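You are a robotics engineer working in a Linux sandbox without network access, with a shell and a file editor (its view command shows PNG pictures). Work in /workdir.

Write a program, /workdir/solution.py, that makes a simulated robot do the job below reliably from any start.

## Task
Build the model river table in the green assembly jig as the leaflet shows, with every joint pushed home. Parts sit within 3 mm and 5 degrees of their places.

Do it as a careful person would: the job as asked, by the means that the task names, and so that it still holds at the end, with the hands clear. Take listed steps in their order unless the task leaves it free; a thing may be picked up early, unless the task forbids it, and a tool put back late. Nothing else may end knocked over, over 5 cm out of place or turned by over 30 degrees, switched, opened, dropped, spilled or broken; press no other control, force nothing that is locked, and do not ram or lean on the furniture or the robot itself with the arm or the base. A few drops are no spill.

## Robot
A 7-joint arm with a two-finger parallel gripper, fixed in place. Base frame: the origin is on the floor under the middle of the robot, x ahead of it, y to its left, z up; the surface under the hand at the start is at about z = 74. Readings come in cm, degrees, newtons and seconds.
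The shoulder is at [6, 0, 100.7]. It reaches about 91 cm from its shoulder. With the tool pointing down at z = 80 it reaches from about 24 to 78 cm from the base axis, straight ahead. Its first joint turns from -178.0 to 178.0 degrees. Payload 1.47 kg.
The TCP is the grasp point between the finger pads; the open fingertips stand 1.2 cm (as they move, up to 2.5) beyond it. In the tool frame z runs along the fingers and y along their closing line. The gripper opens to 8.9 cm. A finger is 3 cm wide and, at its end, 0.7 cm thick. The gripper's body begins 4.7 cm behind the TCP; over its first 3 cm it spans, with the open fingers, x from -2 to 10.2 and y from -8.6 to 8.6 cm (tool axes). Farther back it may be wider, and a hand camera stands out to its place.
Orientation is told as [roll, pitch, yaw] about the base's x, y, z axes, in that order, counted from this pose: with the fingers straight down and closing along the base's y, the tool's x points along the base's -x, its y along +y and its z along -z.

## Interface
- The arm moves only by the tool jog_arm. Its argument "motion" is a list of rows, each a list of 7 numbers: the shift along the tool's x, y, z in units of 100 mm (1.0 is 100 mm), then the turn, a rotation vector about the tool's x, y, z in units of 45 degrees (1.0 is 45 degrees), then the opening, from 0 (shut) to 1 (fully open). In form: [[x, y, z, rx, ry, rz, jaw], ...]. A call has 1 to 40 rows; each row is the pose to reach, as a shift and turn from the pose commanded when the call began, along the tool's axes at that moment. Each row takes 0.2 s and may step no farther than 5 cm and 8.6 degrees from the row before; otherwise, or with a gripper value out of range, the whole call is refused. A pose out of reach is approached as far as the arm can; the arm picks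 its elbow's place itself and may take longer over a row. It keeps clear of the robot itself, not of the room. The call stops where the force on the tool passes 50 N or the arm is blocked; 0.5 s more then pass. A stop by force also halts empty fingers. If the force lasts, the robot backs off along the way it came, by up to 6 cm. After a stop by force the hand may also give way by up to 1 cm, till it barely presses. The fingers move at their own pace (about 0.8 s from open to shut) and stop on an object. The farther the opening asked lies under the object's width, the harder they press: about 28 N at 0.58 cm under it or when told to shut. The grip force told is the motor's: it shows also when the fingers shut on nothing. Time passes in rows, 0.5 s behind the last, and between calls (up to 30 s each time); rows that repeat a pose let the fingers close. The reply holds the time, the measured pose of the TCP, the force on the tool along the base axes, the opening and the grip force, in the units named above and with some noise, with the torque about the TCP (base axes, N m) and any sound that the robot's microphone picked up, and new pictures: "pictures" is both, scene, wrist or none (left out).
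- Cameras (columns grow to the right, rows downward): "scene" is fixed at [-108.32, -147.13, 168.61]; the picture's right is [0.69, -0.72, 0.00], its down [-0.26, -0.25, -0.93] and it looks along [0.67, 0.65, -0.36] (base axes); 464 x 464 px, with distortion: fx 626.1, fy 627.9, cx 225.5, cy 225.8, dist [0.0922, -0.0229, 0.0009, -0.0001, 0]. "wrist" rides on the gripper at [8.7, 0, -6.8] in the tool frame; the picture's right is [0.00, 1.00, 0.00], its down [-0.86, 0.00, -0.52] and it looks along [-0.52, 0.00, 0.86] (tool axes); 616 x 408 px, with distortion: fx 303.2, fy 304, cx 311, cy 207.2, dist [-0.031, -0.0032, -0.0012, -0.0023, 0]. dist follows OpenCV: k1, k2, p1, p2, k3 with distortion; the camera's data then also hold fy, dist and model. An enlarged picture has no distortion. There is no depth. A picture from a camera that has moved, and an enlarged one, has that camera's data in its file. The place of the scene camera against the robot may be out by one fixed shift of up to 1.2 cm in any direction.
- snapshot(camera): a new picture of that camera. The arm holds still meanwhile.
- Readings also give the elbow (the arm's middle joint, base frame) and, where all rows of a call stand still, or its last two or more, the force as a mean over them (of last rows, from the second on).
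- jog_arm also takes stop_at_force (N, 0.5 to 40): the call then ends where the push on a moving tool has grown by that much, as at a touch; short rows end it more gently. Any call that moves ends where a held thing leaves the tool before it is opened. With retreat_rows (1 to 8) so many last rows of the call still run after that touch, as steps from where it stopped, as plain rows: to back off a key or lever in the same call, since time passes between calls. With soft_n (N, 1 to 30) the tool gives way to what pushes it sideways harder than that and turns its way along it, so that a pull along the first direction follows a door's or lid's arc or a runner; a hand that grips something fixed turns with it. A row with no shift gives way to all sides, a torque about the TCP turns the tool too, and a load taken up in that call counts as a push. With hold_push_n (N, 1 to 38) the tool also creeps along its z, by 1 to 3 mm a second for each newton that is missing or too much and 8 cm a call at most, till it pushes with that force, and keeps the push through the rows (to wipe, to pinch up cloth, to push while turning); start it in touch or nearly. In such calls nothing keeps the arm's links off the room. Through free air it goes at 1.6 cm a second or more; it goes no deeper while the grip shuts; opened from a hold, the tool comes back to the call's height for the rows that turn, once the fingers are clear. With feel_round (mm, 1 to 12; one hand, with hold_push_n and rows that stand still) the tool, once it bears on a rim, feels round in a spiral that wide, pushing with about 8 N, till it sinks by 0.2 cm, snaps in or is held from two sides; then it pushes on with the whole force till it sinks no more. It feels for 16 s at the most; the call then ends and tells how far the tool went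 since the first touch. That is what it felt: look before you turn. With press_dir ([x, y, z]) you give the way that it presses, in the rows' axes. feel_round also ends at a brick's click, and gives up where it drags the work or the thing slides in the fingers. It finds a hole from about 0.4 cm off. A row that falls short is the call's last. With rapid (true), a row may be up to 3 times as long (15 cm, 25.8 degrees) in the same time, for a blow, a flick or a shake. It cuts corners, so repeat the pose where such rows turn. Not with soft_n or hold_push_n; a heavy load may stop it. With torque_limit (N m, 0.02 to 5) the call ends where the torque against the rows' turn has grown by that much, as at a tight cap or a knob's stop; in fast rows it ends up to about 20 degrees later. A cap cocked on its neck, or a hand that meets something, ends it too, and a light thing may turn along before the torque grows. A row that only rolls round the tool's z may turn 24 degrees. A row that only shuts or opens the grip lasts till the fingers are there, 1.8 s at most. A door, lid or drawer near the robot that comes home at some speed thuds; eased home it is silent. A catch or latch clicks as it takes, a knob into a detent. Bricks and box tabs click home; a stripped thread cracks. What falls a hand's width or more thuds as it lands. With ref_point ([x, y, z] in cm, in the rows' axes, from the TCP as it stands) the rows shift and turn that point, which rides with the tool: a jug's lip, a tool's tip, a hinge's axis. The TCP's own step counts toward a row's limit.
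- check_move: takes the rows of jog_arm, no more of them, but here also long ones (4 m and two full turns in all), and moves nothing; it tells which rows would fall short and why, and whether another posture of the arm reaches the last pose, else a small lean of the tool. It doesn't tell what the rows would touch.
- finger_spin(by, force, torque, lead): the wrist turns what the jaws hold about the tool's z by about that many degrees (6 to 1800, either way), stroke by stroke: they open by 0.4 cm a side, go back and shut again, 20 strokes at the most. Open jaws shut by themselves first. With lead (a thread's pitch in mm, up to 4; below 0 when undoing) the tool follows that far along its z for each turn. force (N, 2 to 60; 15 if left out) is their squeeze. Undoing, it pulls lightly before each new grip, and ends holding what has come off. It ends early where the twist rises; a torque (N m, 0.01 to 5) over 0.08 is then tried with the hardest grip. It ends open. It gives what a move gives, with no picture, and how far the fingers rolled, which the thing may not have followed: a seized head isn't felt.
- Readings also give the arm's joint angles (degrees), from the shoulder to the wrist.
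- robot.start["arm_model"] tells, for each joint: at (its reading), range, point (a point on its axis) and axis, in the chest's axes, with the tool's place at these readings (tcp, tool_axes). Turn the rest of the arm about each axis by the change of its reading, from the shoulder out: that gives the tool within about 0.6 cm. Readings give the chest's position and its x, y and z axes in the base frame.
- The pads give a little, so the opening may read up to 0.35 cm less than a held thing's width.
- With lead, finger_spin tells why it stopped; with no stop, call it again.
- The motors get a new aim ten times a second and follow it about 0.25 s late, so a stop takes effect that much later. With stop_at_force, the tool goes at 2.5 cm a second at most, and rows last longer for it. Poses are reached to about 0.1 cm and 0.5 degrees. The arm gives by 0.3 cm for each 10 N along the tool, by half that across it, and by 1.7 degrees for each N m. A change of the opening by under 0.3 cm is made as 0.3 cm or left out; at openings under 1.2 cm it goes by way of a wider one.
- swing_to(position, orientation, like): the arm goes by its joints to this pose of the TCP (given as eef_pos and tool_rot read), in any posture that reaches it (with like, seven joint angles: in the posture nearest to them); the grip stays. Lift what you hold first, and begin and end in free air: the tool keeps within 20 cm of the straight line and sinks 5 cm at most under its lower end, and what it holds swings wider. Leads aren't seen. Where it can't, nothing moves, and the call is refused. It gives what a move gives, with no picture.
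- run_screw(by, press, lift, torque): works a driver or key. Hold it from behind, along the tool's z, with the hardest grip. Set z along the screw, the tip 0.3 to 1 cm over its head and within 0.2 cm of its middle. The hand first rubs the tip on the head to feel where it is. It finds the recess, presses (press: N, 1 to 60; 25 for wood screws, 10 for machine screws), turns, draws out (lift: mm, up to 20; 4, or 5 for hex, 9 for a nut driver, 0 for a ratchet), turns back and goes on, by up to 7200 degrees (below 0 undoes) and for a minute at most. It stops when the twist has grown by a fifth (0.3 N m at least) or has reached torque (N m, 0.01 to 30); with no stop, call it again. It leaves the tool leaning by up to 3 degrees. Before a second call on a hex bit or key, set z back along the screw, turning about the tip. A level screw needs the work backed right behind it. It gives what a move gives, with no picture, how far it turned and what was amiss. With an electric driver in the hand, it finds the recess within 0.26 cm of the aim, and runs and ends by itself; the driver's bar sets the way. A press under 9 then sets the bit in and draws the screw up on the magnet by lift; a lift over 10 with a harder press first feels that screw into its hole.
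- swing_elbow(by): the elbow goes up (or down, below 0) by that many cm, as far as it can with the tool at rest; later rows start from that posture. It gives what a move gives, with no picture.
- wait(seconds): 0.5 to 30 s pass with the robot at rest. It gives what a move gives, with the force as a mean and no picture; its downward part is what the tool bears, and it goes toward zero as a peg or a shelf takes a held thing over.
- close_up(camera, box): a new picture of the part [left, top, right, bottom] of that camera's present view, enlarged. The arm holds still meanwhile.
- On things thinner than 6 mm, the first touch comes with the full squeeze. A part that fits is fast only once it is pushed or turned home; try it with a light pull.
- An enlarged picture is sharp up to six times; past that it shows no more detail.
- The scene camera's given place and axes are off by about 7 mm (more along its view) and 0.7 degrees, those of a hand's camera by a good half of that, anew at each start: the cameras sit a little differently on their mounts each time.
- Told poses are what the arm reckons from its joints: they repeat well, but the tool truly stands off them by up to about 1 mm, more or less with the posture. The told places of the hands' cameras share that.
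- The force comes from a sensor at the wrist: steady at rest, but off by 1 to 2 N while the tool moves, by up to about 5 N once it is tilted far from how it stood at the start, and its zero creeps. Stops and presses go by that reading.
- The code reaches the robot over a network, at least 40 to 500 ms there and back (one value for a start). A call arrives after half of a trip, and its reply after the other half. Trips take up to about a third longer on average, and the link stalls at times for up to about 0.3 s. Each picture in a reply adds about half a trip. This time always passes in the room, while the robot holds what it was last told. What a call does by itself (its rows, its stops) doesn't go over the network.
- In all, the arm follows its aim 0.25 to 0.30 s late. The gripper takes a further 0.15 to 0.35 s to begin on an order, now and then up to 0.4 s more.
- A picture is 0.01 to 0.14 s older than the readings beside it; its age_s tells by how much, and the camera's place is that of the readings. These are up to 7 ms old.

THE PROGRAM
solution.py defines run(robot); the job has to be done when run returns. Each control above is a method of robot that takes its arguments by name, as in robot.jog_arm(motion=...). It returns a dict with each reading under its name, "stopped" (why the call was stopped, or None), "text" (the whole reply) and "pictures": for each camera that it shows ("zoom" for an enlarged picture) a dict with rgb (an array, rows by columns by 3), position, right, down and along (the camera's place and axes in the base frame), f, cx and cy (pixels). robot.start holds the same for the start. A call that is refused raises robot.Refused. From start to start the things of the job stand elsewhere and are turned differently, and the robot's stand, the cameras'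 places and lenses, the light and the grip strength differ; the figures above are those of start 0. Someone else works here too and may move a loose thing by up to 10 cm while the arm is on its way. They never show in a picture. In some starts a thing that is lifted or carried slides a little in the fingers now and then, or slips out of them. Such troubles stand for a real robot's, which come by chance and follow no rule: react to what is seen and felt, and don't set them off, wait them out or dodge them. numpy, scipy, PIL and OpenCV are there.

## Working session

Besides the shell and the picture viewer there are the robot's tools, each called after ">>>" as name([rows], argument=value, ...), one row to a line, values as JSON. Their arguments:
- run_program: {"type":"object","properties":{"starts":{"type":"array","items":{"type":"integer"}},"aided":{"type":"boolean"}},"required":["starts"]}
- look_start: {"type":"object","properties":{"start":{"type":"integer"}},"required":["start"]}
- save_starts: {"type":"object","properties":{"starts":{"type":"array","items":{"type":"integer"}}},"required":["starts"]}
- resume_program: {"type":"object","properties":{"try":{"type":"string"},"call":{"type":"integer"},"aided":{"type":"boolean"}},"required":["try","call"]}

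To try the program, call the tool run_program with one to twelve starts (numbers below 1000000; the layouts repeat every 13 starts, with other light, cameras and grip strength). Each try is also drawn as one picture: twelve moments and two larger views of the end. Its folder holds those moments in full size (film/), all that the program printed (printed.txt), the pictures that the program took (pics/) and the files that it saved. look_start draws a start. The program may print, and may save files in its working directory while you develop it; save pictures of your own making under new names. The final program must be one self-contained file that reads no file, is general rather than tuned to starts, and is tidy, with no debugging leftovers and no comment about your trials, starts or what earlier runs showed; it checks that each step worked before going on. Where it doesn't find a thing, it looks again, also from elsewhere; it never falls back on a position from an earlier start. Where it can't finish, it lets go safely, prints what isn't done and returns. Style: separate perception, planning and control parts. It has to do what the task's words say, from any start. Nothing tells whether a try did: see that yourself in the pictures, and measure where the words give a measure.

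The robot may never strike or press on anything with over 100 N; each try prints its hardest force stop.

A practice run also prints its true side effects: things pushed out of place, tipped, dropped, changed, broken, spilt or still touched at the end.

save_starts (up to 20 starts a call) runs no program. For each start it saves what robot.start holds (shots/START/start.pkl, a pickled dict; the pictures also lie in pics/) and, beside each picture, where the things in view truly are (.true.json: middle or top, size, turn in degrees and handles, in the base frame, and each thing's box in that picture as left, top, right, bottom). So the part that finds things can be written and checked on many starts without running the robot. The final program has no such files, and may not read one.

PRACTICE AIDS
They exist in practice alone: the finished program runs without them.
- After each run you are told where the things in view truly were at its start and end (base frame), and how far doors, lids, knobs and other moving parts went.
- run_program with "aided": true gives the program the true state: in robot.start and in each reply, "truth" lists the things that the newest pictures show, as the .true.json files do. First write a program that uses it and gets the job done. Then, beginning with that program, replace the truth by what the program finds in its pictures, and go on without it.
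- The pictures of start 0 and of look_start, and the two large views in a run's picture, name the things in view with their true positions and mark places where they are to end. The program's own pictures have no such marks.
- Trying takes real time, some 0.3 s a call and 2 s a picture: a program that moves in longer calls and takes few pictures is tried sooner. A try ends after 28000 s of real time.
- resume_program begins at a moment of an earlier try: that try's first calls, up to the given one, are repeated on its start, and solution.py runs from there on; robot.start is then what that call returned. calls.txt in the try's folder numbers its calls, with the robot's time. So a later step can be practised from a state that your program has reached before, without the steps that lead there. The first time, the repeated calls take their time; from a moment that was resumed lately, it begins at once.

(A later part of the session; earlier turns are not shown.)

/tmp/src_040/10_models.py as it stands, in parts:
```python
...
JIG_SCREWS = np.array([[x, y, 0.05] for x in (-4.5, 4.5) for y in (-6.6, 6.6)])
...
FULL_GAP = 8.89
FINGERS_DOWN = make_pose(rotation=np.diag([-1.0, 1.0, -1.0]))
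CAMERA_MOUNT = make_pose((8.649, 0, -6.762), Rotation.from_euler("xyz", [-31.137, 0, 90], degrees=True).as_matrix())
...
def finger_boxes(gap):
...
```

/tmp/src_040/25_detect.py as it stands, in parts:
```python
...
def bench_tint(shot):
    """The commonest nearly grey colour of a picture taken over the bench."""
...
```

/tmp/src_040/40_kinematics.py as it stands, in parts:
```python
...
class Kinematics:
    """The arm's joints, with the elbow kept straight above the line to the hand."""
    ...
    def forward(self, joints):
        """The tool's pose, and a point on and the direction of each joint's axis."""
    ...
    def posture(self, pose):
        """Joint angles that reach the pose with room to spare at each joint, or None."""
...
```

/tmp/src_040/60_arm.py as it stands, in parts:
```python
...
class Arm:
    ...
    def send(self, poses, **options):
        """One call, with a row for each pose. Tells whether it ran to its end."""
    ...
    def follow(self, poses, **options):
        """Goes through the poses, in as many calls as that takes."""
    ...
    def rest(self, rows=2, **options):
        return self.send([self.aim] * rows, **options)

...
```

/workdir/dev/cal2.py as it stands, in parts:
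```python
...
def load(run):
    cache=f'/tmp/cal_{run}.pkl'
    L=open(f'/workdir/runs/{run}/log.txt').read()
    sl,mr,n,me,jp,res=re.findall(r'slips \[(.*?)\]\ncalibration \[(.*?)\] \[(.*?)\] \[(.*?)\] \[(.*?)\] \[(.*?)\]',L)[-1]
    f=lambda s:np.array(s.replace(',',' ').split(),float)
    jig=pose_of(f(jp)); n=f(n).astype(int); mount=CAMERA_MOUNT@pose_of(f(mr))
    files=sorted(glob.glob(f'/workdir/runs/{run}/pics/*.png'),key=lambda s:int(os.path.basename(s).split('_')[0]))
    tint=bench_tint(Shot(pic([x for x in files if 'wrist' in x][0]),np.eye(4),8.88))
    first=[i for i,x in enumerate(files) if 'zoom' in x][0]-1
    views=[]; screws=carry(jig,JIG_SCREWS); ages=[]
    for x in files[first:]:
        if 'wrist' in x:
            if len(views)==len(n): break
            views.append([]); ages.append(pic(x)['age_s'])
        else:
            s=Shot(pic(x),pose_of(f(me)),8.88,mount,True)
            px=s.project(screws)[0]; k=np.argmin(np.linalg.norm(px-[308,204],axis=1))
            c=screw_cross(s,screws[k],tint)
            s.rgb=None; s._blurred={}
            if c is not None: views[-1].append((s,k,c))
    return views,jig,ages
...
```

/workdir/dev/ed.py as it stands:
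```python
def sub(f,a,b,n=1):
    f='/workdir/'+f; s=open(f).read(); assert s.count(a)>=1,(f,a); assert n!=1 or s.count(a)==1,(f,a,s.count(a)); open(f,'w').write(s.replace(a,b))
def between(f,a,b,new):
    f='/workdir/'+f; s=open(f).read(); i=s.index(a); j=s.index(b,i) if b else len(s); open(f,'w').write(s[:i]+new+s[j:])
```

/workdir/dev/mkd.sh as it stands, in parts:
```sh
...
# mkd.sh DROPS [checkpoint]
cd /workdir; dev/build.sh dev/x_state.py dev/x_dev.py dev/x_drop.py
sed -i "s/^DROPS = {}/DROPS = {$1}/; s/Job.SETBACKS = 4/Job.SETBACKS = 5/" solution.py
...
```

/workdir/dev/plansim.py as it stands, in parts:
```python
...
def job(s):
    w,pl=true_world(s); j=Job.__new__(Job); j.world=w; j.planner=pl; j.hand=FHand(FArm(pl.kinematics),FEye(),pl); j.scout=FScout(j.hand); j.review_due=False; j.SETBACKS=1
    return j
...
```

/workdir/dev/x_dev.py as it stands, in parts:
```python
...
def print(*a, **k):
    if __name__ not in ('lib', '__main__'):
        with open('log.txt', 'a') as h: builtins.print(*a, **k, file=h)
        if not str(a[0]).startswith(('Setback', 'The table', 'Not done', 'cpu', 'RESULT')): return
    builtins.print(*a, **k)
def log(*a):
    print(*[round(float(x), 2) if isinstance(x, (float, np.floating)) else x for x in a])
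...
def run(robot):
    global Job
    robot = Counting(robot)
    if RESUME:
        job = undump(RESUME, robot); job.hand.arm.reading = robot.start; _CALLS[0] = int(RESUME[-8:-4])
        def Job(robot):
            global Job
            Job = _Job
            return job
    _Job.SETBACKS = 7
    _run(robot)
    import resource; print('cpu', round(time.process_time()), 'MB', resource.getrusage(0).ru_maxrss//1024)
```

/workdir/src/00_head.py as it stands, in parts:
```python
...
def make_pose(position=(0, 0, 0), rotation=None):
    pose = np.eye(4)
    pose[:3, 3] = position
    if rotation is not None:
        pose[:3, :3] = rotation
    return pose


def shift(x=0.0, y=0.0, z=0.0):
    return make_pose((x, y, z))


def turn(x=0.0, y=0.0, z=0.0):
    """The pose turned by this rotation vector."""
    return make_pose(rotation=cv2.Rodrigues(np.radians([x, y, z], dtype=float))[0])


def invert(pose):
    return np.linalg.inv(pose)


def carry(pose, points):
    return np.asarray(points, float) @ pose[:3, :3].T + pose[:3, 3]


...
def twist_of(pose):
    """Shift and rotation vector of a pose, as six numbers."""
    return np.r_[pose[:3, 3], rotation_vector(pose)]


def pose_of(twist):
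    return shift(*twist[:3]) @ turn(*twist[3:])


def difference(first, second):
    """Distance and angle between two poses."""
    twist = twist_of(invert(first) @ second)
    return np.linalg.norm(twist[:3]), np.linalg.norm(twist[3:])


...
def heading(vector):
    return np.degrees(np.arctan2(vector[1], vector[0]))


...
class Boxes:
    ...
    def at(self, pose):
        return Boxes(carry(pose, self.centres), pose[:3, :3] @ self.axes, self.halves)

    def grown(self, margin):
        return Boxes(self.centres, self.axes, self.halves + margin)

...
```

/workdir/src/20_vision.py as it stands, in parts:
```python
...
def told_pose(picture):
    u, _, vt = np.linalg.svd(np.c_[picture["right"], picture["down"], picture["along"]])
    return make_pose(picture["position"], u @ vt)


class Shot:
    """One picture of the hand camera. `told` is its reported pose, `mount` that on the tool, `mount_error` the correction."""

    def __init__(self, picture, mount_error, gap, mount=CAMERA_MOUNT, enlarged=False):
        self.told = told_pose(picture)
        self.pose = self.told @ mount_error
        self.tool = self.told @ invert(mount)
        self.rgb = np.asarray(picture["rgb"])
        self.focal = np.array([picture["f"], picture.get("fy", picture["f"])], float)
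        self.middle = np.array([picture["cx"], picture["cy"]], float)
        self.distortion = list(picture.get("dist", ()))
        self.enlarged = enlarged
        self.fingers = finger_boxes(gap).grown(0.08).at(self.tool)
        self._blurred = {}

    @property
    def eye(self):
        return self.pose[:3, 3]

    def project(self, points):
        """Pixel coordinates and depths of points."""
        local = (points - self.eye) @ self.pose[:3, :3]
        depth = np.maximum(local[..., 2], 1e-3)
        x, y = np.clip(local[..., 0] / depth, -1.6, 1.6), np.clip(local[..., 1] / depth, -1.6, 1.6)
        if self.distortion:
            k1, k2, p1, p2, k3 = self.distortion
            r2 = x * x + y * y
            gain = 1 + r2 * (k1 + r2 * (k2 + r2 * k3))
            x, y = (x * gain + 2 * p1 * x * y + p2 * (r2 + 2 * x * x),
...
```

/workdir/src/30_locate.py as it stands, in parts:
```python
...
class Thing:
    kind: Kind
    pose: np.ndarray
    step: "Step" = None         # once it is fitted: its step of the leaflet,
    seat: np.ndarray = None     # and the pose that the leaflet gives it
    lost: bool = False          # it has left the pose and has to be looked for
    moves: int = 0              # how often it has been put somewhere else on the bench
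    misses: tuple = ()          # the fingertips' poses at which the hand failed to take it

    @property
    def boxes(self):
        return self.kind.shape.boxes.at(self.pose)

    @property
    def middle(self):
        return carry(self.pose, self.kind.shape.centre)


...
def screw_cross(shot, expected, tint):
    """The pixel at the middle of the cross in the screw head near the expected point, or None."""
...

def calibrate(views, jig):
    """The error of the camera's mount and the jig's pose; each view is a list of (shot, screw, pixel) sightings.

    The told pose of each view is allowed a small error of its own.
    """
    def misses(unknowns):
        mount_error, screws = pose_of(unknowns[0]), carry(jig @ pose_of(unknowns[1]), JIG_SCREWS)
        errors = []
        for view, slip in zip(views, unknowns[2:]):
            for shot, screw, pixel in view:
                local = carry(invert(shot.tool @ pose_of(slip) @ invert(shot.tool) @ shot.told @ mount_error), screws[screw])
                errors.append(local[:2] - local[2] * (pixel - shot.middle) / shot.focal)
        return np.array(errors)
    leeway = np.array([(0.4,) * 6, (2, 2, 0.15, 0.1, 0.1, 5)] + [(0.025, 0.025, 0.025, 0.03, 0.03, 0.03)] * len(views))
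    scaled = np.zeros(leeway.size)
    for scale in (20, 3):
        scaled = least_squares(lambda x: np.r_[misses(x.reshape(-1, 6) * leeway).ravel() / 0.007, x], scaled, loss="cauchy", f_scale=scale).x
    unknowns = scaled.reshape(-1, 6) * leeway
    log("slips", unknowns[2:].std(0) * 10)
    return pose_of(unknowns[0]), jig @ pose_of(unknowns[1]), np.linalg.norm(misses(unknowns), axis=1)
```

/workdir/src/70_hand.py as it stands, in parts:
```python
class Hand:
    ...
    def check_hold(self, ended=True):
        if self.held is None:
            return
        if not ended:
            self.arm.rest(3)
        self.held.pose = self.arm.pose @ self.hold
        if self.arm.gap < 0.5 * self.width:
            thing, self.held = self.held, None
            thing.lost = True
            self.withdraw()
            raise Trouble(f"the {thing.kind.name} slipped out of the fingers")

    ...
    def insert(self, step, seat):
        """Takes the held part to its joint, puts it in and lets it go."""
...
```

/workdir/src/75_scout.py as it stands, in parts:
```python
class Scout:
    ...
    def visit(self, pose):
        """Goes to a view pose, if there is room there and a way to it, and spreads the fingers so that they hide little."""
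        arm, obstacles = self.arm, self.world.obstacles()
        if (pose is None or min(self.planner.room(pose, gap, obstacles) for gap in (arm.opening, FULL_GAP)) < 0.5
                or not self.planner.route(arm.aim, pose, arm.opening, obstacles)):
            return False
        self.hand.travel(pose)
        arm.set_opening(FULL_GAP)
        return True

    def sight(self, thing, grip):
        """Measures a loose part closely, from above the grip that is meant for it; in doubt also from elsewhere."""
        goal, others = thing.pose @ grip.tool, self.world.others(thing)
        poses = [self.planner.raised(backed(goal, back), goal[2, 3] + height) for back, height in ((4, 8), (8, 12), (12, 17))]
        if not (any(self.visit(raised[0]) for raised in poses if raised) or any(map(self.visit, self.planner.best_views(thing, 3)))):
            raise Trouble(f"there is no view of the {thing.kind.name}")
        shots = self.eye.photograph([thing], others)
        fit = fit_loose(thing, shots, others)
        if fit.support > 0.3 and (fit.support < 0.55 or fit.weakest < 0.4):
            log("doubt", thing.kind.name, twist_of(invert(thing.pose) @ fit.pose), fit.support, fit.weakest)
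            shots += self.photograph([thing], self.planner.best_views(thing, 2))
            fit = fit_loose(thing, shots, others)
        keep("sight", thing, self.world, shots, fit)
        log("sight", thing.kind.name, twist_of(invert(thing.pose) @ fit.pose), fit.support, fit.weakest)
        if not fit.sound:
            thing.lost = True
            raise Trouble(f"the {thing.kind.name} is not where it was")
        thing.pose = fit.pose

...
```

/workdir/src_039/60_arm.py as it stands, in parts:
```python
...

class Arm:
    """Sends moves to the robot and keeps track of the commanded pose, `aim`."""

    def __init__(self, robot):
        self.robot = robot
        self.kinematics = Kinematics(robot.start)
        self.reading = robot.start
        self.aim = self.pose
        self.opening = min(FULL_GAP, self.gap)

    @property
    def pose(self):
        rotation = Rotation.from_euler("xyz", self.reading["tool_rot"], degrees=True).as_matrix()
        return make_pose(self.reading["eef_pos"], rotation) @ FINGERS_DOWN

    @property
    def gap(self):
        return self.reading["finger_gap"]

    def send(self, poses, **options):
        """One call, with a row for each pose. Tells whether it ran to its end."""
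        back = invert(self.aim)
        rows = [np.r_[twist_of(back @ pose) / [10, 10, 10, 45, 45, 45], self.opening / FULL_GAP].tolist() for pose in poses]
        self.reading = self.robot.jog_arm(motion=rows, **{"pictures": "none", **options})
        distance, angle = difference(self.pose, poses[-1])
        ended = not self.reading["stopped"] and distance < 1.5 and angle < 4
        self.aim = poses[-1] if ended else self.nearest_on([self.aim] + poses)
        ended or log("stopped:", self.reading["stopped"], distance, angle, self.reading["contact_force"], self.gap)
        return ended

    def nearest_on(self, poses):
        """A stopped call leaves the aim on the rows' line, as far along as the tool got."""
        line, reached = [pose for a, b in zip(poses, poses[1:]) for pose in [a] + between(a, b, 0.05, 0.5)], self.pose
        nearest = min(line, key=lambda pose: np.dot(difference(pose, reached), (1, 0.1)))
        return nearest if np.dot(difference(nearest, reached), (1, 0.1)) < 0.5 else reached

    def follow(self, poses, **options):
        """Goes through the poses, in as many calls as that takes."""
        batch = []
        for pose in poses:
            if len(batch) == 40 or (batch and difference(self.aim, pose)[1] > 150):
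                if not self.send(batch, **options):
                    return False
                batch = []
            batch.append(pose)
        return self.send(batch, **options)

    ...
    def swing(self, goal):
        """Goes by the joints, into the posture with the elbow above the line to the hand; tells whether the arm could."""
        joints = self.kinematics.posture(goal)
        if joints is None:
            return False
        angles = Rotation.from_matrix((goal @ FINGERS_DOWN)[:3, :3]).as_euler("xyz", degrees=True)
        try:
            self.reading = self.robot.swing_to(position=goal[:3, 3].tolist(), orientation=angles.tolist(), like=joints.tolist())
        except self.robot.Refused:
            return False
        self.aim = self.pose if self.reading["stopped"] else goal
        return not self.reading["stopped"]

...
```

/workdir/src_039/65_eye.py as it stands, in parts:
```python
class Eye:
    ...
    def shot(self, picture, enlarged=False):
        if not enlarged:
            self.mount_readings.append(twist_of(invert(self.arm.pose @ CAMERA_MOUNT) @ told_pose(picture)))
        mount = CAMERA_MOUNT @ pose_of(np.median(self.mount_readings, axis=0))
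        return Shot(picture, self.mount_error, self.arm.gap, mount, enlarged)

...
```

```bash
cd /workdir; cat src/40_kinematics.py; python3 - <<'E'
import pickle
d=pickle.load(open('shots/63/start.pkl','rb')); print(d['arm_model'])
E
grep -c "swing by" runs/041_start63/log.txt
```

```text
# ======================================================================================
# Planning
# ======================================================================================

class Kinematics:
    """The arm's joints, with the elbow kept straight above the line to the hand."""
    STRAIGHTEST_ELBOW = 36

    def __init__(self, start):
        model = start["arm_model"]
        chest = make_pose(start["chest position"], np.transpose(start["chest axes"]))
        self.reference, self.limits = np.array(model["at"]), np.array(model["range"])
        self.points, self.axes = carry(chest, model["point"]), unit(np.array(model["axis"]) @ chest[:3, :3].T)
        self.tool = chest @ make_pose(model["tcp"], np.transpose(model["tool_axes"]))
        self.shoulder = self.points[1]
        self.wrist = carry(invert(self.tool), self.points[5])
        self.stretch = np.linalg.norm(np.diff(self.points[[1, 3, 5]], axis=0), axis=1).sum()

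    def forward(self, joints):
        """The tool's pose, and a point on and the direction of each joint's axis."""
        rotation, offset, points, axes = np.eye(3), np.zeros(3), [], []
        for point, axis, angle in zip(self.points, self.axes, np.radians(joints - self.reference)):
            points.append(rotation @ point + offset)
            axes.append(rotation @ axis)
            rotation = rotation @ cv2.Rodrigues(axis * angle)[0]
            offset = points[-1] - rotation @ point
        return make_pose(offset, rotation) @ self.tool, np.array(points), np.array(axes)

    def polar(self, pose):
        """Distance from and direction about the shoulder's upright axis."""
        out = pose[:2, 3] - self.shoulder[:2]
        return np.linalg.norm(out), heading(out)

    def posture(self, pose):
        """Joint angles that reach the pose with room to spare at each joint, or None."""
        if np.linalg.norm(carry(pose, (0, 0, self.wrist[2])) - self.shoulder) > self.stretch + np.linalg.norm(self.wrist[:2]):
            return None
        azimuth = self.polar(pose)[1]
        joints = np.array([azimuth, 10, 0, 100, 0, 70, wrap(azimuth + 90 - heading(-pose[:3, 1]))])
        for _ in range(40):
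            reached, points, axes = self.forward(joints)
            error = np.r_[(pose[:3, 3] - reached[:3, 3]) / 30, cv2.Rodrigues(pose[:3, :3] @ reached[:3, :3].T)[0].ravel()]
            if np.linalg.norm(error) < 5e-4:
                joints[6] = wrap(joints[6])
                spare = np.array([5, 5, 5, 5, 5, 5, 15])
                inside = (joints > self.limits[:, 0] + spare) & (joints < self.limits[:, 1] - spare)
                return joints if inside.all() and joints[3] > self.STRAIGHTEST_ELBOW else None
            jacobian = np.r_[np.cross(axes, reached[:3, 3] - points).T / 30, axes.T]
            jacobian[:, 2] = 0
            step = jacobian.T @ np.linalg.solve(jacobian @ jacobian.T + 1e-4 * np.eye(6), error)
            joints = joints + np.degrees(step) * min(1, 0.4 / np.abs(step).max())
        return None

    def forearm(self, joints):
        _, points, axes = self.forward(joints)
        elbow, wrist = points[3], points[5]
        along = unit(wrist - elbow)
        side = unit(np.cross(along, np.cross(axes[3], along)))
        return Boxes((elbow + wrist) / 2, np.c_[along, side, np.cross(along, side)],
                     (np.linalg.norm(wrist - elbow) / 2 + 5, 6.5, 6))


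{'at': [81.97, 61.98, -116.59, 121.28, 52.51, 95.68, 131.95], 'range': [[-175.0, 175.0], [-116.0, 118.0], [-175.0, 175.0], [-3.0, 181.0], [-175.0, 175.0], [-95.0, 178.0], [-175.0, 175.0]], 'point': [[6.0, 0.0, 0.0], [6.0, 0.0, 0.0], [9.61, 25.61, 13.77], [14.11, 23.86, 15.84], [41.23, 3.02, 23.75], [41.23, 3.02, 23.75], [46.3, -2.58, 14.01]], 'axis': [[0.0, 0.0, 1.0], [-0.9902, 0.1396, 0.0], [0.1233, 0.8741, 0.4698], [0.5019, 0.3535, -0.7894], [0.6676, -0.7386, 0.0938], [0.7418, 0.6707, 0.001], [-0.0028, 0.0046, -1.0]], 'slides': [False, False, False, False, False, False, False], 'tcp': [46.26, -2.51, -0.97], 'tool_axes': [[-1.0, -0.0029, 0.0028], [-0.0028, 1.0, 0.0046], [-0.0028, 0.0046, -1.0]]}
0
```

```bash
cd /workdir/dev; cat > cal3.py <<'E'
from cal2 import *
K=Kinematics(pickle.load(open('/workdir/shots/63/start.pkl','rb')))
def jac(tool):
    q=K.posture(tool); T,p,a=K.forward(q)
    # twist in the tool's frame per degree
    Rt=T[:3,:3].T
    return np.r_[Rt@np.cross(a,T[:3,3]-p).T*np.pi/180,Rt@a.T],q
def solve2(views,jig,sj=0.1,lw1=(2,2,.15,.1,.1,5),lws=(.025,.025,.025,.03,.03,.03)):
    views=[v for v in views if v]
    Js=[jac(v[0][0].tool)[0] for v in views]
    leeway=np.r_[np.array([(0.4,)*6,lw1]+[lws]*len(views)).ravel(),[sj]*7]
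    def misses(x):
        unknowns=x[:-7].reshape(-1,6)
        mount_error, screws = pose_of(unknowns[0]), carry(jig @ pose_of(unknowns[1]), JIG_SCREWS)
        errors = []
        for view, slip, J in zip(views, unknowns[2:],Js):
            for shot, screw, pixel in view:
                local = carry(invert(shot.tool @ pose_of(slip+J@x[-7:]) @ invert(shot.tool) @ shot.told @ mount_error), screws[screw])
                errors.append(local[:2] - local[2] * (pixel - shot.middle) / shot.focal)
        return np.array(errors)
    r=least_squares(lambda x: np.r_[misses(x*leeway).ravel() / 0.007, x], np.zeros(len(leeway)))
    x=r.x*leeway
    return x[:-7].reshape(-1,6),x[-7:],jig@pose_of(x[6:12]),np.linalg.norm(misses(x),axis=1),2*r.cost
if __name__=='__main__':
  for run in sys.argv[1:]:
    f=f'/tmp/cal_{run}.pkl'
    views,jig,ages=load(run)
    flat=shift(*jig[:2,3],74.9)@turn(z=heading(jig[:3,0]))
    print(run,[len(v) for v in views])
    for sj in (1e-4,0.03,0.1,0.4):
        u,d,J,m,c=solve2(views,flat,sj,(2,2,.03,.02,.02,5),(.012,.012,.012,.015,.015,.015))
        print(f' sj {sj} cost {c:.0f} me',u[0],'jig',J[:3,3],np.degrees(J[:2,2]),'slip',u[2:].std(0)[:3].mean().round(3),'d',d)
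E
python3 cal3.py 041_start63 040_start50 040_start54 041_start64 040_start52 041_start67 039_start46
```

```text
041_start63 [3, 4, 3, 4, 3, 4, 4, 4]
 sj 0.0001 cost 1105 me [ 0.145 -0.364 -0.757 -0.246 -0.294  0.253] jig [51.23   3.306 75.103] [-0.344  0.06 ] slip 0.039 d [-0.  0. -0.  0.  0.  0.  0.]
 sj 0.03 cost 308 me [ 0.116 -0.23  -0.973 -0.225 -0.25   0.183] jig [50.86   3.307 75.016] [-0.105  0.027] slip 0.014 d [ 0.001  0.266 -0.033  0.215  0.108  0.092  0.002]
 sj 0.1 cost 105 me [ 0.107 -0.199 -1.028 -0.209 -0.234  0.162] jig [50.816  3.237 74.919] [-0.038  0.015] slip 0.011 d [ 0.002  0.497 -0.146  0.194  0.159  0.047  0.02 ]
 sj 0.4 cost 70 me [ 0.082 -0.194 -1.041 -0.21  -0.158  0.04 ] jig [50.827  3.189 74.901] [-0.022  0.014] slip 0.011 d [-0.01   0.581 -0.202  0.142  0.168  0.055  0.171]
040_start50 [4, 4, 3, 4, 3, 4, 4, 4]
 sj 0.0001 cost 356 me [ 0.284 -0.018  0.528 -0.301 -0.724  0.067] jig [50.712  3.041 75.029] [0.086 0.079] slip 0.03 d [ 0. -0.  0. -0.  0. -0. -0.]
 sj 0.03 cost 132 me [ 0.258 -0.058  0.605 -0.265 -0.663 -0.03 ] jig [50.828  3.134 74.966] [0.013 0.032] slip 0.012 d [-0.    -0.004  0.009 -0.027  0.171 -0.149  0.002]
 sj 0.1 cost 54 me [ 0.243 -0.064  0.618 -0.243 -0.631 -0.083] jig [50.816  3.165 74.911] [0.003 0.013] slip 0.009 d [-0.001 -0.018  0.009  0.061  0.242 -0.251  0.017]
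 sj 0.4 cost 40 me [ 0.223 -0.066  0.622 -0.237 -0.563 -0.193] jig [50.804  3.164 74.899] [-0.001  0.011] slip 0.009 d [-0.002 -0.05   0.005  0.113  0.252 -0.285  0.143]
040_start54 [4, 2, 0, 2, 0, 2, 4, 2, 4, 0, 1, 0, 0, 2, 2]
 sj 0.0001 cost 198 me [-0.109 -0.467  0.024 -0.295 -0.061  0.52 ] jig [47.879 38.251 74.95 ] [0.034 0.016] slip 0.016 d [ 0. -0. -0. -0. -0. -0. -0.]
 sj 0.03 cost 182 me [-0.113 -0.458  0.035 -0.267 -0.05   0.524] jig [47.938 38.27  74.956] [0.024 0.012] slip 0.014 d [-0.     0.006 -0.02  -0.015 -0.016 -0.065  0.003]
 sj 0.1 cost 171 me [-0.124 -0.446  0.033 -0.242 -0.023  0.499] jig [47.986 38.248 74.933] [0.02  0.012] slip 0.014 d [-0.002  0.02  -0.069  0.016 -0.014 -0.14   0.026]
 sj 0.4 cost 168 me [-0.157 -0.442  0.034 -0.233  0.08   0.335] jig [48.019 38.217 74.926] [0.019 0.012] slip 0.014 d [-0.029  0.017 -0.088  0.034 -0.012 -0.165  0.215]
041_start64 [4, 4, 3, 4, 3, 4, 4, 4]
 sj 0.0001 cost 55 me [-0.335  0.173  0.674 -0.029 -0.158  0.1  ] jig [50.884  3.239 74.873] [-0.048 -0.024] slip 0.009 d [ 0.  0. -0.  0. -0.  0. -0.]
 sj 0.03 cost 33 me [-0.333  0.192  0.64  -0.04  -0.164  0.109] jig [50.827  3.225 74.886] [-0.012 -0.017] slip 0.006 d [-0.     0.014 -0.001  0.023 -0.02   0.047  0.001]
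 sj 0.1 cost 28 me [-0.333  0.194  0.634 -0.045 -0.163  0.107] jig [50.825  3.223 74.896] [-0.006 -0.015] slip 0.006 d [ 0.     0.024  0.001  0.006 -0.029  0.071  0.008]
 sj 0.4 cost 27 me [-0.34   0.195  0.632 -0.047 -0.133  0.058] jig [50.827  3.228 74.898] [-0.004 -0.015] slip 0.006 d [ 0.006  0.033  0.003 -0.007 -0.03   0.079  0.065]
040_start52 [4, 4, 3, 4, 3, 4, 4, 4]
 sj 0.0001 cost 104 me [ 0.055 -0.248 -0.481 -0.036  0.105  0.381] jig [50.703  3.251 74.898] [0.063 0.011] slip 0.016 d [ 0. -0.  0. -0.  0. -0.  0.]
 sj 0.03 cost 52 me [ 0.045 -0.274 -0.43  -0.021  0.127  0.346] jig [50.786  3.297 74.898] [ 0.01  -0.005] slip 0.01 d [-0.    -0.038  0.019 -0.043  0.057 -0.045  0.001]
 sj 0.1 cost 40 me [ 0.038 -0.278 -0.42  -0.017  0.146  0.313] jig [50.792  3.343 74.902] [-0.    -0.012] slip 0.009 d [ 0.001 -0.063  0.063 -0.036  0.08  -0.053  0.013]
 sj 0.4 cost 38 me [ 0.023 -0.278 -0.418 -0.016  0.196  0.229] jig [50.789  3.378 74.902] [-0.002 -0.013] slip 0.008 d [ 0.025 -0.074  0.081 -0.027  0.082 -0.057  0.106]
041_start67 [4, 4, 3, 4, 3, 4, 4, 4]
 sj 0.0001 cost 32 me [ 0.225 -0.64   0.079  0.139 -0.252 -0.046] jig [47.83  38.224 74.884] [-0.017 -0.025] slip 0.009 d [ 0.  0. -0.  0. -0.  0. -0.]
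 sj 0.03 cost 24 me [ 0.228 -0.632  0.063  0.134 -0.26  -0.035] jig [47.821 38.184 74.886] [-0.007 -0.005] slip 0.007 d [-0.    -0.    -0.012  0.021 -0.023  0.024  0.001]
 sj 0.1 cost 21 me [ 0.227 -0.632  0.063  0.133 -0.259 -0.038] jig [47.828 38.165 74.892] [-0.009 -0.001] slip 0.007 d [-0.    -0.017 -0.026  0.036 -0.03   0.028  0.009]
 sj 0.4 cost 21 me [ 0.217 -0.632  0.064  0.133 -0.226 -0.092] jig [47.832 38.159 74.893] [-0.01  -0.001] slip 0.007 d [-0.002 -0.024 -0.031  0.042 -0.031  0.027  0.072]
039_start46 [4, 4, 3, 4, 3, 4, 4, 4]
 sj 0.0001 cost 30 me [ 0.41  -0.048  0.244  0.147  0.085 -0.02 ] jig [50.787 -6.792 74.914] [-0.007  0.014] slip 0.009 d [-0.  0.  0.  0.  0. -0.  0.]
 sj 0.03 cost 28 me [ 0.406 -0.047  0.242  0.149  0.094 -0.035] jig [50.786 -6.777 74.908] [-0.006  0.007] slip 0.009 d [-0.     0.006  0.005  0.005  0.024 -0.005 -0.   ]
 sj 0.1 cost 27 me [ 0.404 -0.047  0.242  0.151  0.098 -0.042] jig [50.786 -6.764 74.903] [-0.006  0.005] slip 0.009 d [-0.     0.01   0.015  0.01   0.033 -0.012 -0.002]
 sj 0.4 cost 27 me [ 0.406 -0.047  0.242  0.151  0.092 -0.032] jig [50.786 -6.761 74.902] [-0.006  0.004] slip 0.009 d [-0.001  0.009  0.02   0.012  0.034 -0.014 -0.015]
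```

```bash
cd /workdir; cp -r src dev/src_v2; grep -n "\.told\|mount_error\|arm\.aim *=\|arm\.aim,.*=\|Shot(" src/*.py | grep -v "^src/20_vision" | cut -c1-200; grep -n "def route" -A62 src/45_plan.py
```

```text
src/30_locate.py:268:        mount_error, screws = pose_of(unknowns[0]), carry(jig @ pose_of(unknowns[1]), JIG_SCREWS)
src/30_locate.py:272:                local = carry(invert(shot.tool @ pose_of(slip) @ invert(shot.tool) @ shot.told @ mount_error), screws[screw])
src/65_eye.py:6:        self.mount_error = np.eye(4)
src/65_eye.py:14:        return Shot(picture, self.mount_error, self.arm.gap, mount, enlarged)
src/70_hand.py:251:            self.line(way @ arm.aim, 0.5, hold_push_n=4, press_dir=(-arm.aim[2, :3]).tolist())
src/70_hand.py:253:            arm.aim, thing.pose = arm.pose, way @ thing.pose
src/75_scout.py:40:            shot.pose = shot.told @ eye.mount_error
src/75_scout.py:78:                mount_error, pose, misses = calibrate(views, jig.pose)
src/75_scout.py:79:                log("calibration", np.median(eye.mount_readings, axis=0), [len(view) for view in views], twist_of(mount_error), twist_of(pose), np.percentile(misses, [50, 80, 100]))
src/75_scout.py:81:                    eye.mount_error, jig.pose, jig.seat = mount_error, pose, pose
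456:    def route(self, start, goal, gap, obstacles, load=None, step=3.0):
457-        """Poses from the start to over the goal, and poses down to the goal; or None."""
458-        if direct := self.arch(start, goal, gap, obstacles, load, step):
459-            return direct
460-        forth = self.way_down(goal, gap, obstacles, load, step)
461-        back = forth and self.way_down(start, gap, obstacles, load, step)
462-        over = back and self.arch(back[0][0], forth[0][0], gap, obstacles, load, step)
463-        return over and ((back[0] + back[1])[::-1] + over[0] + over[1] + forth[0], forth[1])
464-
465-    def arch(self, start, goal, gap, obstacles, load, step):
466-        """A route straight up, across as low as there is room for, and straight down; a load is kept from the bench's edge."""
467-        lowest, underneath = min(start[2, 3], goal[2, 3]), Boxes.joined([obstacles, self.LOW_THINGS])
468-        shapes = itertools.product((0, 2, 4, 7, 10, 14, 19, 25, 32, 40), (0, 8, 18))
469-        for rise, inward in sorted(shapes, key=lambda shape: shape[0] + 2 * shape[1] * bool(load)):
470-            first, second = (self.raised(pose, lowest + rise, inward) for pose in (start, goal))
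471-            if first is None or second is None:
472-                continue
473-            across = self.sweep(first[1], second[1], step)
474-            if (all(self.room(pose, gap, underneath, load, joints) >= 1.5 for pose, joints in across[::-1])
475-                    and self.is_clear(start, first[0], gap, obstacles, load) and self.is_clear(goal, second[0], gap, obstacles, load)):
476-                return (between(start, first[0], step) + [pose for pose, _ in across[1:-1]] + [second[0]],
477-                        between(second[0], goal, step))
478-        return None
479-
480-    def sweep(self, first, second, step):
481-        """Poses and joints on the even way between two postures, no step longer than asked."""
482-        count = int(np.abs(second - first).max() / 7) + 2
483-        while True:
484-            postures = np.linspace(first, second, count)
485-            poses = [self.kinematics.forward(joints)[0] for joints in postures]
486-            longest = np.max([np.divide(difference(a, b), (step, 7.5)) for a, b in zip(poses, poses[1:])])
487-            if longest <= 1:
488-                return list(zip(poses, postures))
489-            count = int(count * longest) + 1
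490-
491-    def viewpoint(self, point, distance, pitch, facing):
492-        """A view pose with room, looking as nearly as can be along the heading `facing`; or None."""
493-        obstacles = self.world.obstacles()
494-        for farther, offset in itertools.product((1, 1.3), (0, 20, -20, 45, -45, 70, -70)):
495-            pose = view_pose(point, distance * farther, facing + offset, pitch)
496-            if self.room(pose, FULL_GAP, obstacles) > 1.5:
497-                return pose
498-        return None
499-
500-    def best_views(self, thing, count):
501-        """View poses from different sides, from which most of a part's edges can be seen."""
502-        shape, obstacles, views = thing.kind.shape, self.world.obstacles(), []
503-        points, occluders = carry(thing.pose, shape.points[::3]), [(shape, thing.pose)] + occluding(self.world.others(), thing)
504-        for facing, pitch in itertools.product(range(0, 360, 20), (5, -12, -27, -42)):
505-            poses = (view_pose(thing.middle, distance + 0.4 * shape.size.max(), facing, pitch) for distance in (15, 21))
506-            pose = next((pose for pose in poses if self.room(pose, FULL_GAP, obstacles) > 1.5), None)
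507-            if pose is not None:
508-                views.append((in_sight((pose @ CAMERA_MOUNT)[:3, 3], points, occluders).sum(), facing, pose))
509-        chosen = {}
510-        for _, facing, pose in sorted(views, key=lambda view: -view[0]):
511-            if len(chosen) < count and all(abs(wrap(facing - other)) > 55 for other in chosen):
512-                chosen[facing] = pose
513-        return list(chosen.values())
514-
515-    def views_round(self, point, count):
516-        """View poses from well apart round a point, as steep as the reach allows; in the order in which the wrist turns."""
517-        obstacles, azimuth, chosen = self.world.obstacles(), self.kinematics.polar(shift(*point))[1], []
518-        for distance, pitch, facing in itertools.product((35, 25, 48), (22, -5, -20, -33), range(90, 450, 15)):
```

```bash
cd /workdir; cat dev/plansim.py | head -60; cat dev/x_drop.py
```

```text
# planning-only simulation of the job
from lib import *
import traceback
VERB=False
def log(*a):
    if VERB and (str(a[0]).startswith('====') or a[0] in('spot','clasp')): print('  ',*a)
def keep(*a): pass
def checkpoint(j): pass
import lib
lib.log=log; lib.keep=keep; lib.checkpoint=checkpoint
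class FArm(Arm):
    def __init__(s,k): s.kinematics=k; s.aim=shift(45,-10,110)@turn(z=90)@FINGERS_DOWN; s.opening=FULL_GAP; s.reading={'time_s':0,'gripper_force':0,'contact_force':0}; s.w=0; s.bad=0
    pose=property(lambda s:s.aim)
    gap=property(lambda s:max(s.opening,s.w))
    def send(s,poses,**o):
        for p in poses[-1:]:
            if s.kinematics.posture(p) is None: s.bad+=1; print('   UNREACHABLE',twist_of(p))
        s.aim=poses[-1]; return True
    def swing(s,g): s.aim=g; return True
    def raise_elbow(s,a): return True
class FEye:
    def look(s): return None
    def photograph(s,*a,**k): return []
class FHand(Hand):
    def measure_hold(s,likely=()): return True
    def take(s,thing,grip,opening): s.arm.w=0; so=s.arm.set_opening; s.arm.set_opening=lambda g:(setattr(s.arm,'w',grip.width if g==0 else 0),so(g)); Hand.take(s,thing,grip,opening); del s.arm.set_opening
    def drag(s,thing,tool,way):
        s.arm.set_opening(0); s.travel(shift(z=1.5)@tool); s.arm.aim=shift(z=3)@way@tool; thing.pose=way@thing.pose
        f=squared(thing.kind,thing.pose,2,30)
        if f is not None and thing.kind.shape.boxes.at(f).gap_to(Boxes.joined(x.boxes for x in s.world.others(thing)))>0: thing.pose=f
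        s.drags=getattr(s,'drags',0)+1
    def release(s): s.arm.w=0; return Hand.release(s)
    def start_wedge(s,step,seat):
        Hand.start_wedge(s,step,seat); return True
def okfit(thing,*a,**k): return Fit(thing.pose if thing.seat is None else thing.seat,1,1,100,np.zeros(6))
lib.refit=okfit; lib.fit_loose=okfit; lib.fit_in_place=okfit
class FScout(Scout):
    def search(s,thing): thing.lost=False
    def measure_lean(s,shots):
        w=s.world
        w.set_lean((-4 if w.fitted(WALNUT)[0].step.seat[1,3]>0 else 4) if len(w.fitted(WALNUT))==1 else 0)
def job(s):
    w,pl=true_world(s); j=Job.__new__(Job); j.world=w; j.planner=pl; j.hand=FHand(FArm(pl.kinematics),FEye(),pl); j.scout=FScout(j.hand); j.review_due=False; j.SETBACKS=1
    return j
if __name__=='__main__':
    for s in map(int,sys.argv[1:]):
        t=time.time(); j=job(s); r=j.build()
        print(s,r,[(x.kind.name,x.moves) for x in j.world.things if x.moves],round(time.time()-t),flush=True)
DROPS = {}   # step index -> share of the way
_insert, _move = Hand.insert, Hand.move
def _drop_insert(self, step, seat):
    k = self.world.steps.index(step)
    done = self.world.__dict__.setdefault('dropped', set())
    if 'plan' not in self.world.__dict__:
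        rng = np.random.default_rng(int(abs(self.eye.tint[0]) * 1e6))
        self.world.plan = dict(DROPS) or {int(rng.choice([6, 7])): float(rng.choice([0.1, 0.2, 0.3, 0.45, 0.6])), int(rng.choice([1, 2, 3, 4, 5, 8, 9, 10, 11, 12])): float(rng.uniform(0.05, 0.6))}
        print('RESULT plan', self.world.plan)
    DROPS.update(self.world.plan)
    if k in DROPS and k not in done:
        done.add(k)
        goal = self.world.target(step, seat, step.hover) @ invert(self.hold)
        across, down = self.planner.route(self.arm.aim, goal, self.width, self.world.obstacles(self.held), self.held.kind.shape.boxes.at(self.hold))
        way = across + down
        way = way[:max(1, int(len(way) * DROPS[k]))]
        self.arm.follow(way[:-1]) if len(way) > 1 else None
        self.arm.opening = self.width + 1.0
        self.arm.follow([way[-1]] * 4)
        print('RESULT DROPPED', step.kind.name, 'at', (self.arm.pose @ self.hold @ shift(*step.kind.shape.centre))[:3, 3])
        self.arm.set_opening(0)
        self.check_hold(False)
    return _insert(self, step, seat)
Hand.insert = _drop_insert
```

```bash
cd /workdir; python3 - <<'E'
import sys; sys.path.insert(0,'dev')
from ed import *
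between('src/20_vision.py','class Shot:','    @property\n    def eye',
'''class Shot:
    """One picture of the hand camera. `told` is the tool's reported pose, `mount` the camera's on the tool."""

    def __init__(self, picture, mount, jacobian, gap, enlarged):
        self.told, self.mount, self.jacobian, self.gap = told_pose(picture) @ invert(mount), mount, jacobian, gap
        self.tool = self.pose = self.fingers = None
        self.rgb = np.asarray(picture["rgb"])
        self.focal = np.array([picture["f"], picture.get("fy", picture["f"])], float)
        self.middle = np.array([picture["cx"], picture["cy"]], float)
        self.distortion = list(picture.get("dist", ()))
        self.enlarged = enlarged
        self._blurred = {}

    def place(self, mount_error, zero_errors):
        """Works out where the tool and the camera truly were, from the errors of the mount and of the joints' zeros."""
        self.tool = self.told @ pose_of(self.jacobian @ zero_errors)
        self.pose = self.tool @ self.mount @ mount_error
        self.fingers = finger_boxes(self.gap).grown(0.08).at(self.tool)
        return self

''')
between('src/30_locate.py','def calibrate(views, jig):',None,
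'''def calibrate(views, jig):
    """The errors of the camera's mount and of the joints' zeros, the jig's pose, and by how much each sighting is missed.

    Each view is a list of (shot, screw, pixel) sightings; its told pose is allowed a small error of its own.
    """
    def misses(unknowns):
        zero_errors, (mount_twist, jig_twist, *slips) = unknowns[:7], unknowns[7:].reshape(-1, 6)
        mount_error, screws, errors = pose_of(mount_twist), carry(jig @ pose_of(jig_twist), JIG_SCREWS), []
        for view, slip in zip(views, slips):
            for shot, screw, pixel in view:
                local = carry(invert(shot.told @ pose_of(shot.jacobian @ zero_errors + slip) @ shot.mount @ mount_error), screws[screw])
                errors.append(local[:2] - local[2] * (pixel - shot.middle) / shot.focal)
        return np.array(errors)
    leeway = np.concatenate([(0.02, 0.1, 0.05, 0.1, 0.1, 0.1, 0.05), (0.4,) * 6, (2, 2, 0.03, 0.02, 0.02, 5)] + [(0.015,) * 6] * len(views))
    scaled = np.zeros(leeway.size)
    for scale in (20, 3):
        scaled = least_squares(lambda x: np.r_[misses(x * leeway).ravel() / 0.007, x], scaled, loss="cauchy", f_scale=scale).x
    unknowns = scaled * leeway
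    log("slips", unknowns[19:].reshape(-1, 6).std(0) * 10, unknowns[:7])
    return pose_of(unknowns[7:13]), unknowns[:7], jig @ pose_of(unknowns[13:19]), np.linalg.norm(misses(unknowns), axis=1)


''')
sub('src/40_kinematics.py','''    def polar(self, pose):''','''    def jacobian(self, joints):
        """The tool's shift and turn, in its own axes, for one degree at each joint."""
        tool, points, axes = self.forward(np.asarray(joints))
        return np.c_[np.radians(np.cross(axes, tool[:3, 3] - points)) @ tool[:3, :3], axes @ tool[:3, :3]].T

    def polar(self, pose):''')
between('src/60_arm.py','class Arm:','    @property\n    def gap',
'''class Arm:
    """Sends moves to the robot and keeps track of the commanded pose, `aim`.

    The joints' zeros are a little off, so the tool doesn't stand quite where it is told to; `pose` and `aim` allow for that.
    """

    def __init__(self, robot):
        self.robot = robot
        self.kinematics = Kinematics(robot.start)
        self.reading = robot.start
        self.zero_errors = np.zeros(7)
        self.told_aim = self.told
        self.opening = min(FULL_GAP, self.gap)

    @property
    def told(self):
        rotation = Rotation.from_euler("xyz", self.reading["tool_rot"], degrees=True).as_matrix()
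        return make_pose(self.reading["eef_pos"], rotation) @ FINGERS_DOWN

    @property
    def jacobian(self):
        return self.kinematics.jacobian(self.reading["joint angles"])

    @property
    def error(self):
        return pose_of(self.jacobian @ self.zero_errors)

    @property
    def pose(self):
        return self.told @ self.error

    @property
    def aim(self):
        return self.told_aim @ self.error

''')
between('src/60_arm.py','    def send(self','    def follow(',
'''    def send(self, poses, **options):
        """One call, with a row for each pose. Tells whether it ran to its end."""
        goals, back = list(np.array(poses) @ invert(self.error)), invert(self.told_aim)
        rows = [np.r_[twist_of(back @ goal) / [10, 10, 10, 45, 45, 45], self.opening / FULL_GAP].tolist() for goal in goals]
        self.reading = self.robot.jog_arm(motion=rows, **{"pictures": "none", **options})
        distance, angle = difference(self.told, goals[-1])
        ended = not self.reading["stopped"] and distance < 1.5 and angle < 4
        self.told_aim = goals[-1] if ended else self.nearest_on([self.told_aim] + goals)
        ended or log("stopped:", self.reading["stopped"], distance, angle, self.reading["contact_force"], self.gap)
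        return ended

    def nearest_on(self, goals):
        """A stopped call leaves the aim on the rows' line, as far along as the tool got."""
        line, reached = [pose for a, b in zip(goals, goals[1:]) for pose in [a] + between(a, b, 0.05, 0.5)], self.told
        nearest = min(line, key=lambda pose: np.dot(difference(pose, reached), (1, 0.1)))
        return nearest if np.dot(difference(nearest, reached), (1, 0.1)) < 0.5 else reached

''')
sub('src/60_arm.py','''            return False
        angles = ''','''            return False
        goal = goal @ invert(pose_of(self.kinematics.jacobian(joints) @ self.zero_errors))
        angles = ''')
sub('src/60_arm.py','self.aim = self.pose if self.reading["stopped"] else goal','self.told_aim = self.told if self.reading["stopped"] else goal')
sub('src/65_eye.py','invert(self.arm.pose @ CAMERA_MOUNT)','invert(self.arm.told @ CAMERA_MOUNT)')
sub('src/65_eye.py','return Shot(picture, self.mount_error, self.arm.gap, mount, enlarged)','return Shot(picture, mount, self.arm.jacobian, self.arm.gap, enlarged).place(self.mount_error, self.arm.zero_errors)')
sub('src/75_scout.py','shot.pose = shot.told @ eye.mount_error','shot.place(eye.mount_error, arm.zero_errors)')
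sub('src/75_scout.py','mount_error, pose, misses = calibrate','mount_error, zero_errors, pose, misses = calibrate')
sub('src/75_scout.py','eye.mount_error, jig.pose, jig.seat = mount_error, pose, pose','eye.mount_error, self.arm.zero_errors, jig.pose, jig.seat = mount_error, zero_errors, pose, pose')
sub('src/70_hand.py','''        thing.lost = True
        if not self.line(shift(z=-1.0) @ tool, 0.15, stop_at_force=3):''','''        arm.rest(3)
        thing.lost, push = True, float(np.clip(4 + arm.reading["contact_force"][2], 1, 10))     # the sensor is off when the tool leans
        if not self.line(shift(z=-1.0) @ tool, 0.15, stop_at_force=3):''')
sub('src/70_hand.py','hold_push_n=4,','hold_push_n=push,')
sub('src/70_hand.py','arm.aim, thing.pose = arm.pose, way @ thing.pose','arm.told_aim, thing.pose = arm.told, way @ thing.pose')
sub('dev/plansim.py','    pose=property(lambda s:s.aim)','    aim=None\n    told=pose=property(lambda s:s.aim)')
sub('dev/x_dev.py',"job.hand.arm.reading = robot.start;","job.hand.arm.reading = robot.start; a = vars(job.hand.arm); a.setdefault('zero_errors', np.zeros(7)); a.setdefault('told_aim', a.pop('aim', None));")
E
sed -n '/^def between/,/^$/p' dev/ed.py; grep -n "touch \[" -A1 runs/04*/log.txt | cut -c1-170 | head -20
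cd dev; cat > cal4.py <<'E'
from lib import *
import lib,json,re,os
from PIL import Image
S=[]
lib.log=lambda *a:S.append(a)
K=Kinematics(pickle.load(open('/workdir/shots/63/start.pkl','rb')))
def pic(f):
    d=json.load(open(f[:-4]+'.json')); d['rgb']=np.array(Image.open(f).convert('RGB')); return d
def load(run):
    cache=f'/tmp/cal_{run}.pkl'
    L=open(f'/workdir/runs/{run}/log.txt').read()
    sl,mr,n,me,jp,res=re.findall(r'slips \[(.*?)\]\ncalibration \[(.*?)\] \[(.*?)\] \[(.*?)\] \[(.*?)\] \[(.*?)\]',L)[-1]
    f=lambda s:np.array(s.replace(',',' ').split(),float)
    jig=pose_of(f(jp)); n=f(n).astype(int); mount=CAMERA_MOUNT@pose_of(f(mr))
    files=sorted(glob.glob(f'/workdir/runs/{run}/pics/*.png'),key=lambda s:int(os.path.basename(s).split('_')[0]))
    tint=bench_tint(Shot(pic([x for x in files if 'wrist' in x][0]),mount,np.zeros((6,7)),8.88,False).place(np.eye(4),np.zeros(7)))
    first=[i for i,x in enumerate(files) if 'zoom' in x][0]-1
    views=[]; screws=carry(jig,JIG_SCREWS)
    for x in files[first:]:
        if 'wrist' in x:
            if len(views)==len(n): break
            views.append([])
        else:
            p=pic(x); q=K.posture(told_pose(p)@invert(mount))
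            s=Shot(p,mount,K.jacobian(q),8.88,True).place(pose_of(f(me)),np.zeros(7))
            px=s.project(screws)[0]; k=np.argmin(np.linalg.norm(px-[308,204],axis=1))
            c=screw_cross(s,screws[k],tint)
            s.rgb=None; s._blurred={}
            if c is not None: views[-1].append((s,k,c))
    return views,jig
if __name__=='__main__':
  np.set_printoptions(precision=2)
  for run in sys.argv[1:]:
    views,jig=load(run); t=time.time()
    flat=shift(*jig[:2,3]+[0.4,-0.5],74.9)@turn(z=heading(jig[:3,0])+1)
    me,d,J,m=calibrate(views,flat)
    print(run,int(run.split('start')[1])%13,'old',jig[:3,3],'new',J[:3,3],np.degrees(J[:2,2]),round(heading(J[:3,0]),2),'slip',S[-1][1][:3].mean().round(2),'d',d,'me',twist_of(me),(m<0.04).sum(),len(m),round(time.time()-t,1))
E
python3 cal4.py $(cd ../runs; ls -d 041_* 040_start5[0-4])
```

```text
def between(f,a,b,new):
    f='/workdir/'+f; s=open(f).read(); i=s.index(a); j=s.index(b,i) if b else len(s); open(f,'w').write(s[:i]+new+s[j:])
runs/040_start61/log.txt:171:touch [-0.01 -0.03 -0.01  0.   -0.1   0.  ] [0.0, 0.3, 1.4]
runs/040_start61/log.txt-172-dragged [ 0.01  0.04  0.75  0.   -0.1   0.  ] [0.3, 0.1, 1.0]
--
runs/040_start61/log.txt:180:touch [-0.07  0.01  0.06 -0.1   0.2  -0.2 ] [0.1, -0.1, 1.3]
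runs/040_start61/log.txt-181-dragged [ 0.06  0.01  0.39  0.    0.   -0.1 ] [0.0, 0.4, 0.2]
--
runs/040_start61/log.txt:189:touch [-0.07  0.02  0.1  -0.1   0.2  -0.1 ] [-0.2, -0.1, 1.4]
runs/040_start61/log.txt-190-dragged [-0.05  0.03  0.41 -0.1   0.2  -0.1 ] [-0.5, 0.0, 0.8]
040_start50 11 old [50.72  3.04 75.09] new [50.82  3.16 74.91] [0.   0.01] -90.0 slip 0.11 d [-0.   -0.   -0.    0.05  0.24 -0.26  0.  ] me [ 0.25 -0.06  0.62 -0.24 -0.64 -0.07] 30 30 0.9
040_start51 12 old [50.76  3.22 74.86] new [50.77  3.2  74.9 ] [-0.   -0.01] -90.03 slip 0.08 d [-0.   -0.01 -0.03 -0.03  0.    0.04 -0.  ] me [-0.18 -0.16  0.52 -0.09  0.03 -0.26] 30 30 1.1
040_start52 0 old [50.7   3.25 74.89] new [50.79  3.31 74.9 ] [ 0.   -0.01] -89.89 slip 0.1 d [-0.   -0.06  0.02 -0.04  0.07 -0.06  0.  ] me [ 0.04 -0.28 -0.42 -0.01  0.13  0.33] 30 30 1.2
040_start53 1 old [50.81 -1.74 74.89] new [50.77 -1.72 74.89] [-0.   -0.01] -89.93 slip 0.07 d [-0.   -0.01  0.02  0.03  0.01  0.01 -0.  ] me [ 0.11 -0.18 -0.05 -0.01  0.03 -0.13] 30 30 1.0
040_start54 2 old [47.88 38.26 75.  ] new [47.95 38.29 74.93] [0.02 0.01] -45.08 slip 0.14 d [-0.    0.01 -0.02  0.01 -0.01 -0.13  0.01] me [-0.11 -0.47  0.05 -0.26 -0.05  0.52] 25 25 1.6
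041_start62 10 old [44.24 34.67 74.88] new [44.22 34.61 74.9 ] [ 0. -0.] -45.01 slip 0.08 d [-0.   -0.03 -0.    0.06 -0.06  0.02 -0.  ] me [-0.26 -0.18 -0.36  0.04 -0.14 -0.37] 30 30 1.0
041_start63 11 old [51.22  3.31 75.2 ] new [50.81  3.3  74.9 ] [-0.02  0.01] -89.85 slip 0.14 d [ 0.    0.57 -0.07  0.15  0.17  0.06  0.  ] me [ 0.1  -0.19 -1.04 -0.2  -0.23  0.15] 29 29 1.0
041_start64 12 old [50.88  3.24 74.86] new [50.82  3.22 74.9 ] [-0.   -0.01] -89.98 slip 0.07 d [-0.    0.02  0.    0.01 -0.03  0.07  0.  ] me [-0.33  0.2   0.63 -0.04 -0.17  0.11] 30 30 1.0
041_start65 0 old [50.83  3.24 74.93] new [50.77  3.23 74.9 ] [-0.01 -0.03] -89.96 slip 0.12 d [-0.    0.06  0.02  0.02 -0.04  0.02 -0.  ] me [0.13 0.25 0.75 0.03 0.34 0.15] 29 29 1.1
041_start66 1 old [50.81 -1.79 74.89] new [50.78 -1.77 74.89] [-0.   -0.02] -89.96 slip 0.09 d [-0.    0.01  0.03  0.02 -0.    0.    0.  ] me [-0.53  0.16 -0.11  0.53 -0.21 -0.03] 30 30 0.8
041_start67 2 old [47.83 38.23 74.89] new [47.82 38.17 74.89] [-0.01 -0.  ] -45.06 slip 0.08 d [-0.   -0.02 -0.02  0.04 -0.03  0.03  0.  ] me [ 0.23 -0.63  0.06  0.13 -0.26 -0.03] 30 30 1.1
041_start68 3 old [47.83 31.06 74.84] new [47.82 31.08 74.9 ] [0.01 0.01] -45.03 slip 0.07 d [-0.   -0.08  0.03  0.   -0.01  0.05 -0.01] me [-0.38 -0.15  0.44 -0.01  0.7  -0.  ] 30 30 1.3
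041_start69 4 old [47.79 38.15 74.89] new [47.78 38.15 74.9 ] [ 0.01 -0.01] -44.98 slip 0.1 d [-0.    0.    0.02  0.01 -0.02 -0.    0.  ] me [ 0.12  0.55  0.03 -0.36 -0.22  0.2 ] 30 30 0.9
041_start70 5 old [47.79 38.14 74.89] new [47.83 38.15 74.9 ] [ 0.01 -0.  ] -45.01 slip 0.06 d [-0.   -0.02 -0.02 -0.01 -0.   -0.03 -0.  ] me [ 0.54 -0.06 -0.56 -0.15  0.11 -0.15] 30 30 0.8
041_start71 6 old [37.2  41.68 74.91] new [37.18 41.7  74.9 ] [-0.01  0.  ] -45.02 slip 0.09 d [-0.    0.02  0.02 -0.02  0.02  0.    0.  ] me [-0.38  0.25 -0.32 -0.42 -0.03  0.09] 29 29 1.0
041_start72 7 old [50.78 -6.68 74.91] new [50.77 -6.74 74.9 ] [-0.01 -0.01] -89.96 slip 0.09 d [-0.    0.01 -0.03  0.   -0.07 -0.    0.  ] me [ 0.06 -0.    0.49  0.25 -0.37 -0.11] 30 30 1.0
041_start73 8 old [30.12 48.76 74.86] new [30.1  48.82 74.89] [-0.02  0.  ] -44.92 slip 0.1 d [-0.   -0.03  0.01 -0.03  0.08 -0.02 -0.  ] me [-0.1  -0.04  0.13 -0.43  0.08 -0.21] 30 30 1.4
```

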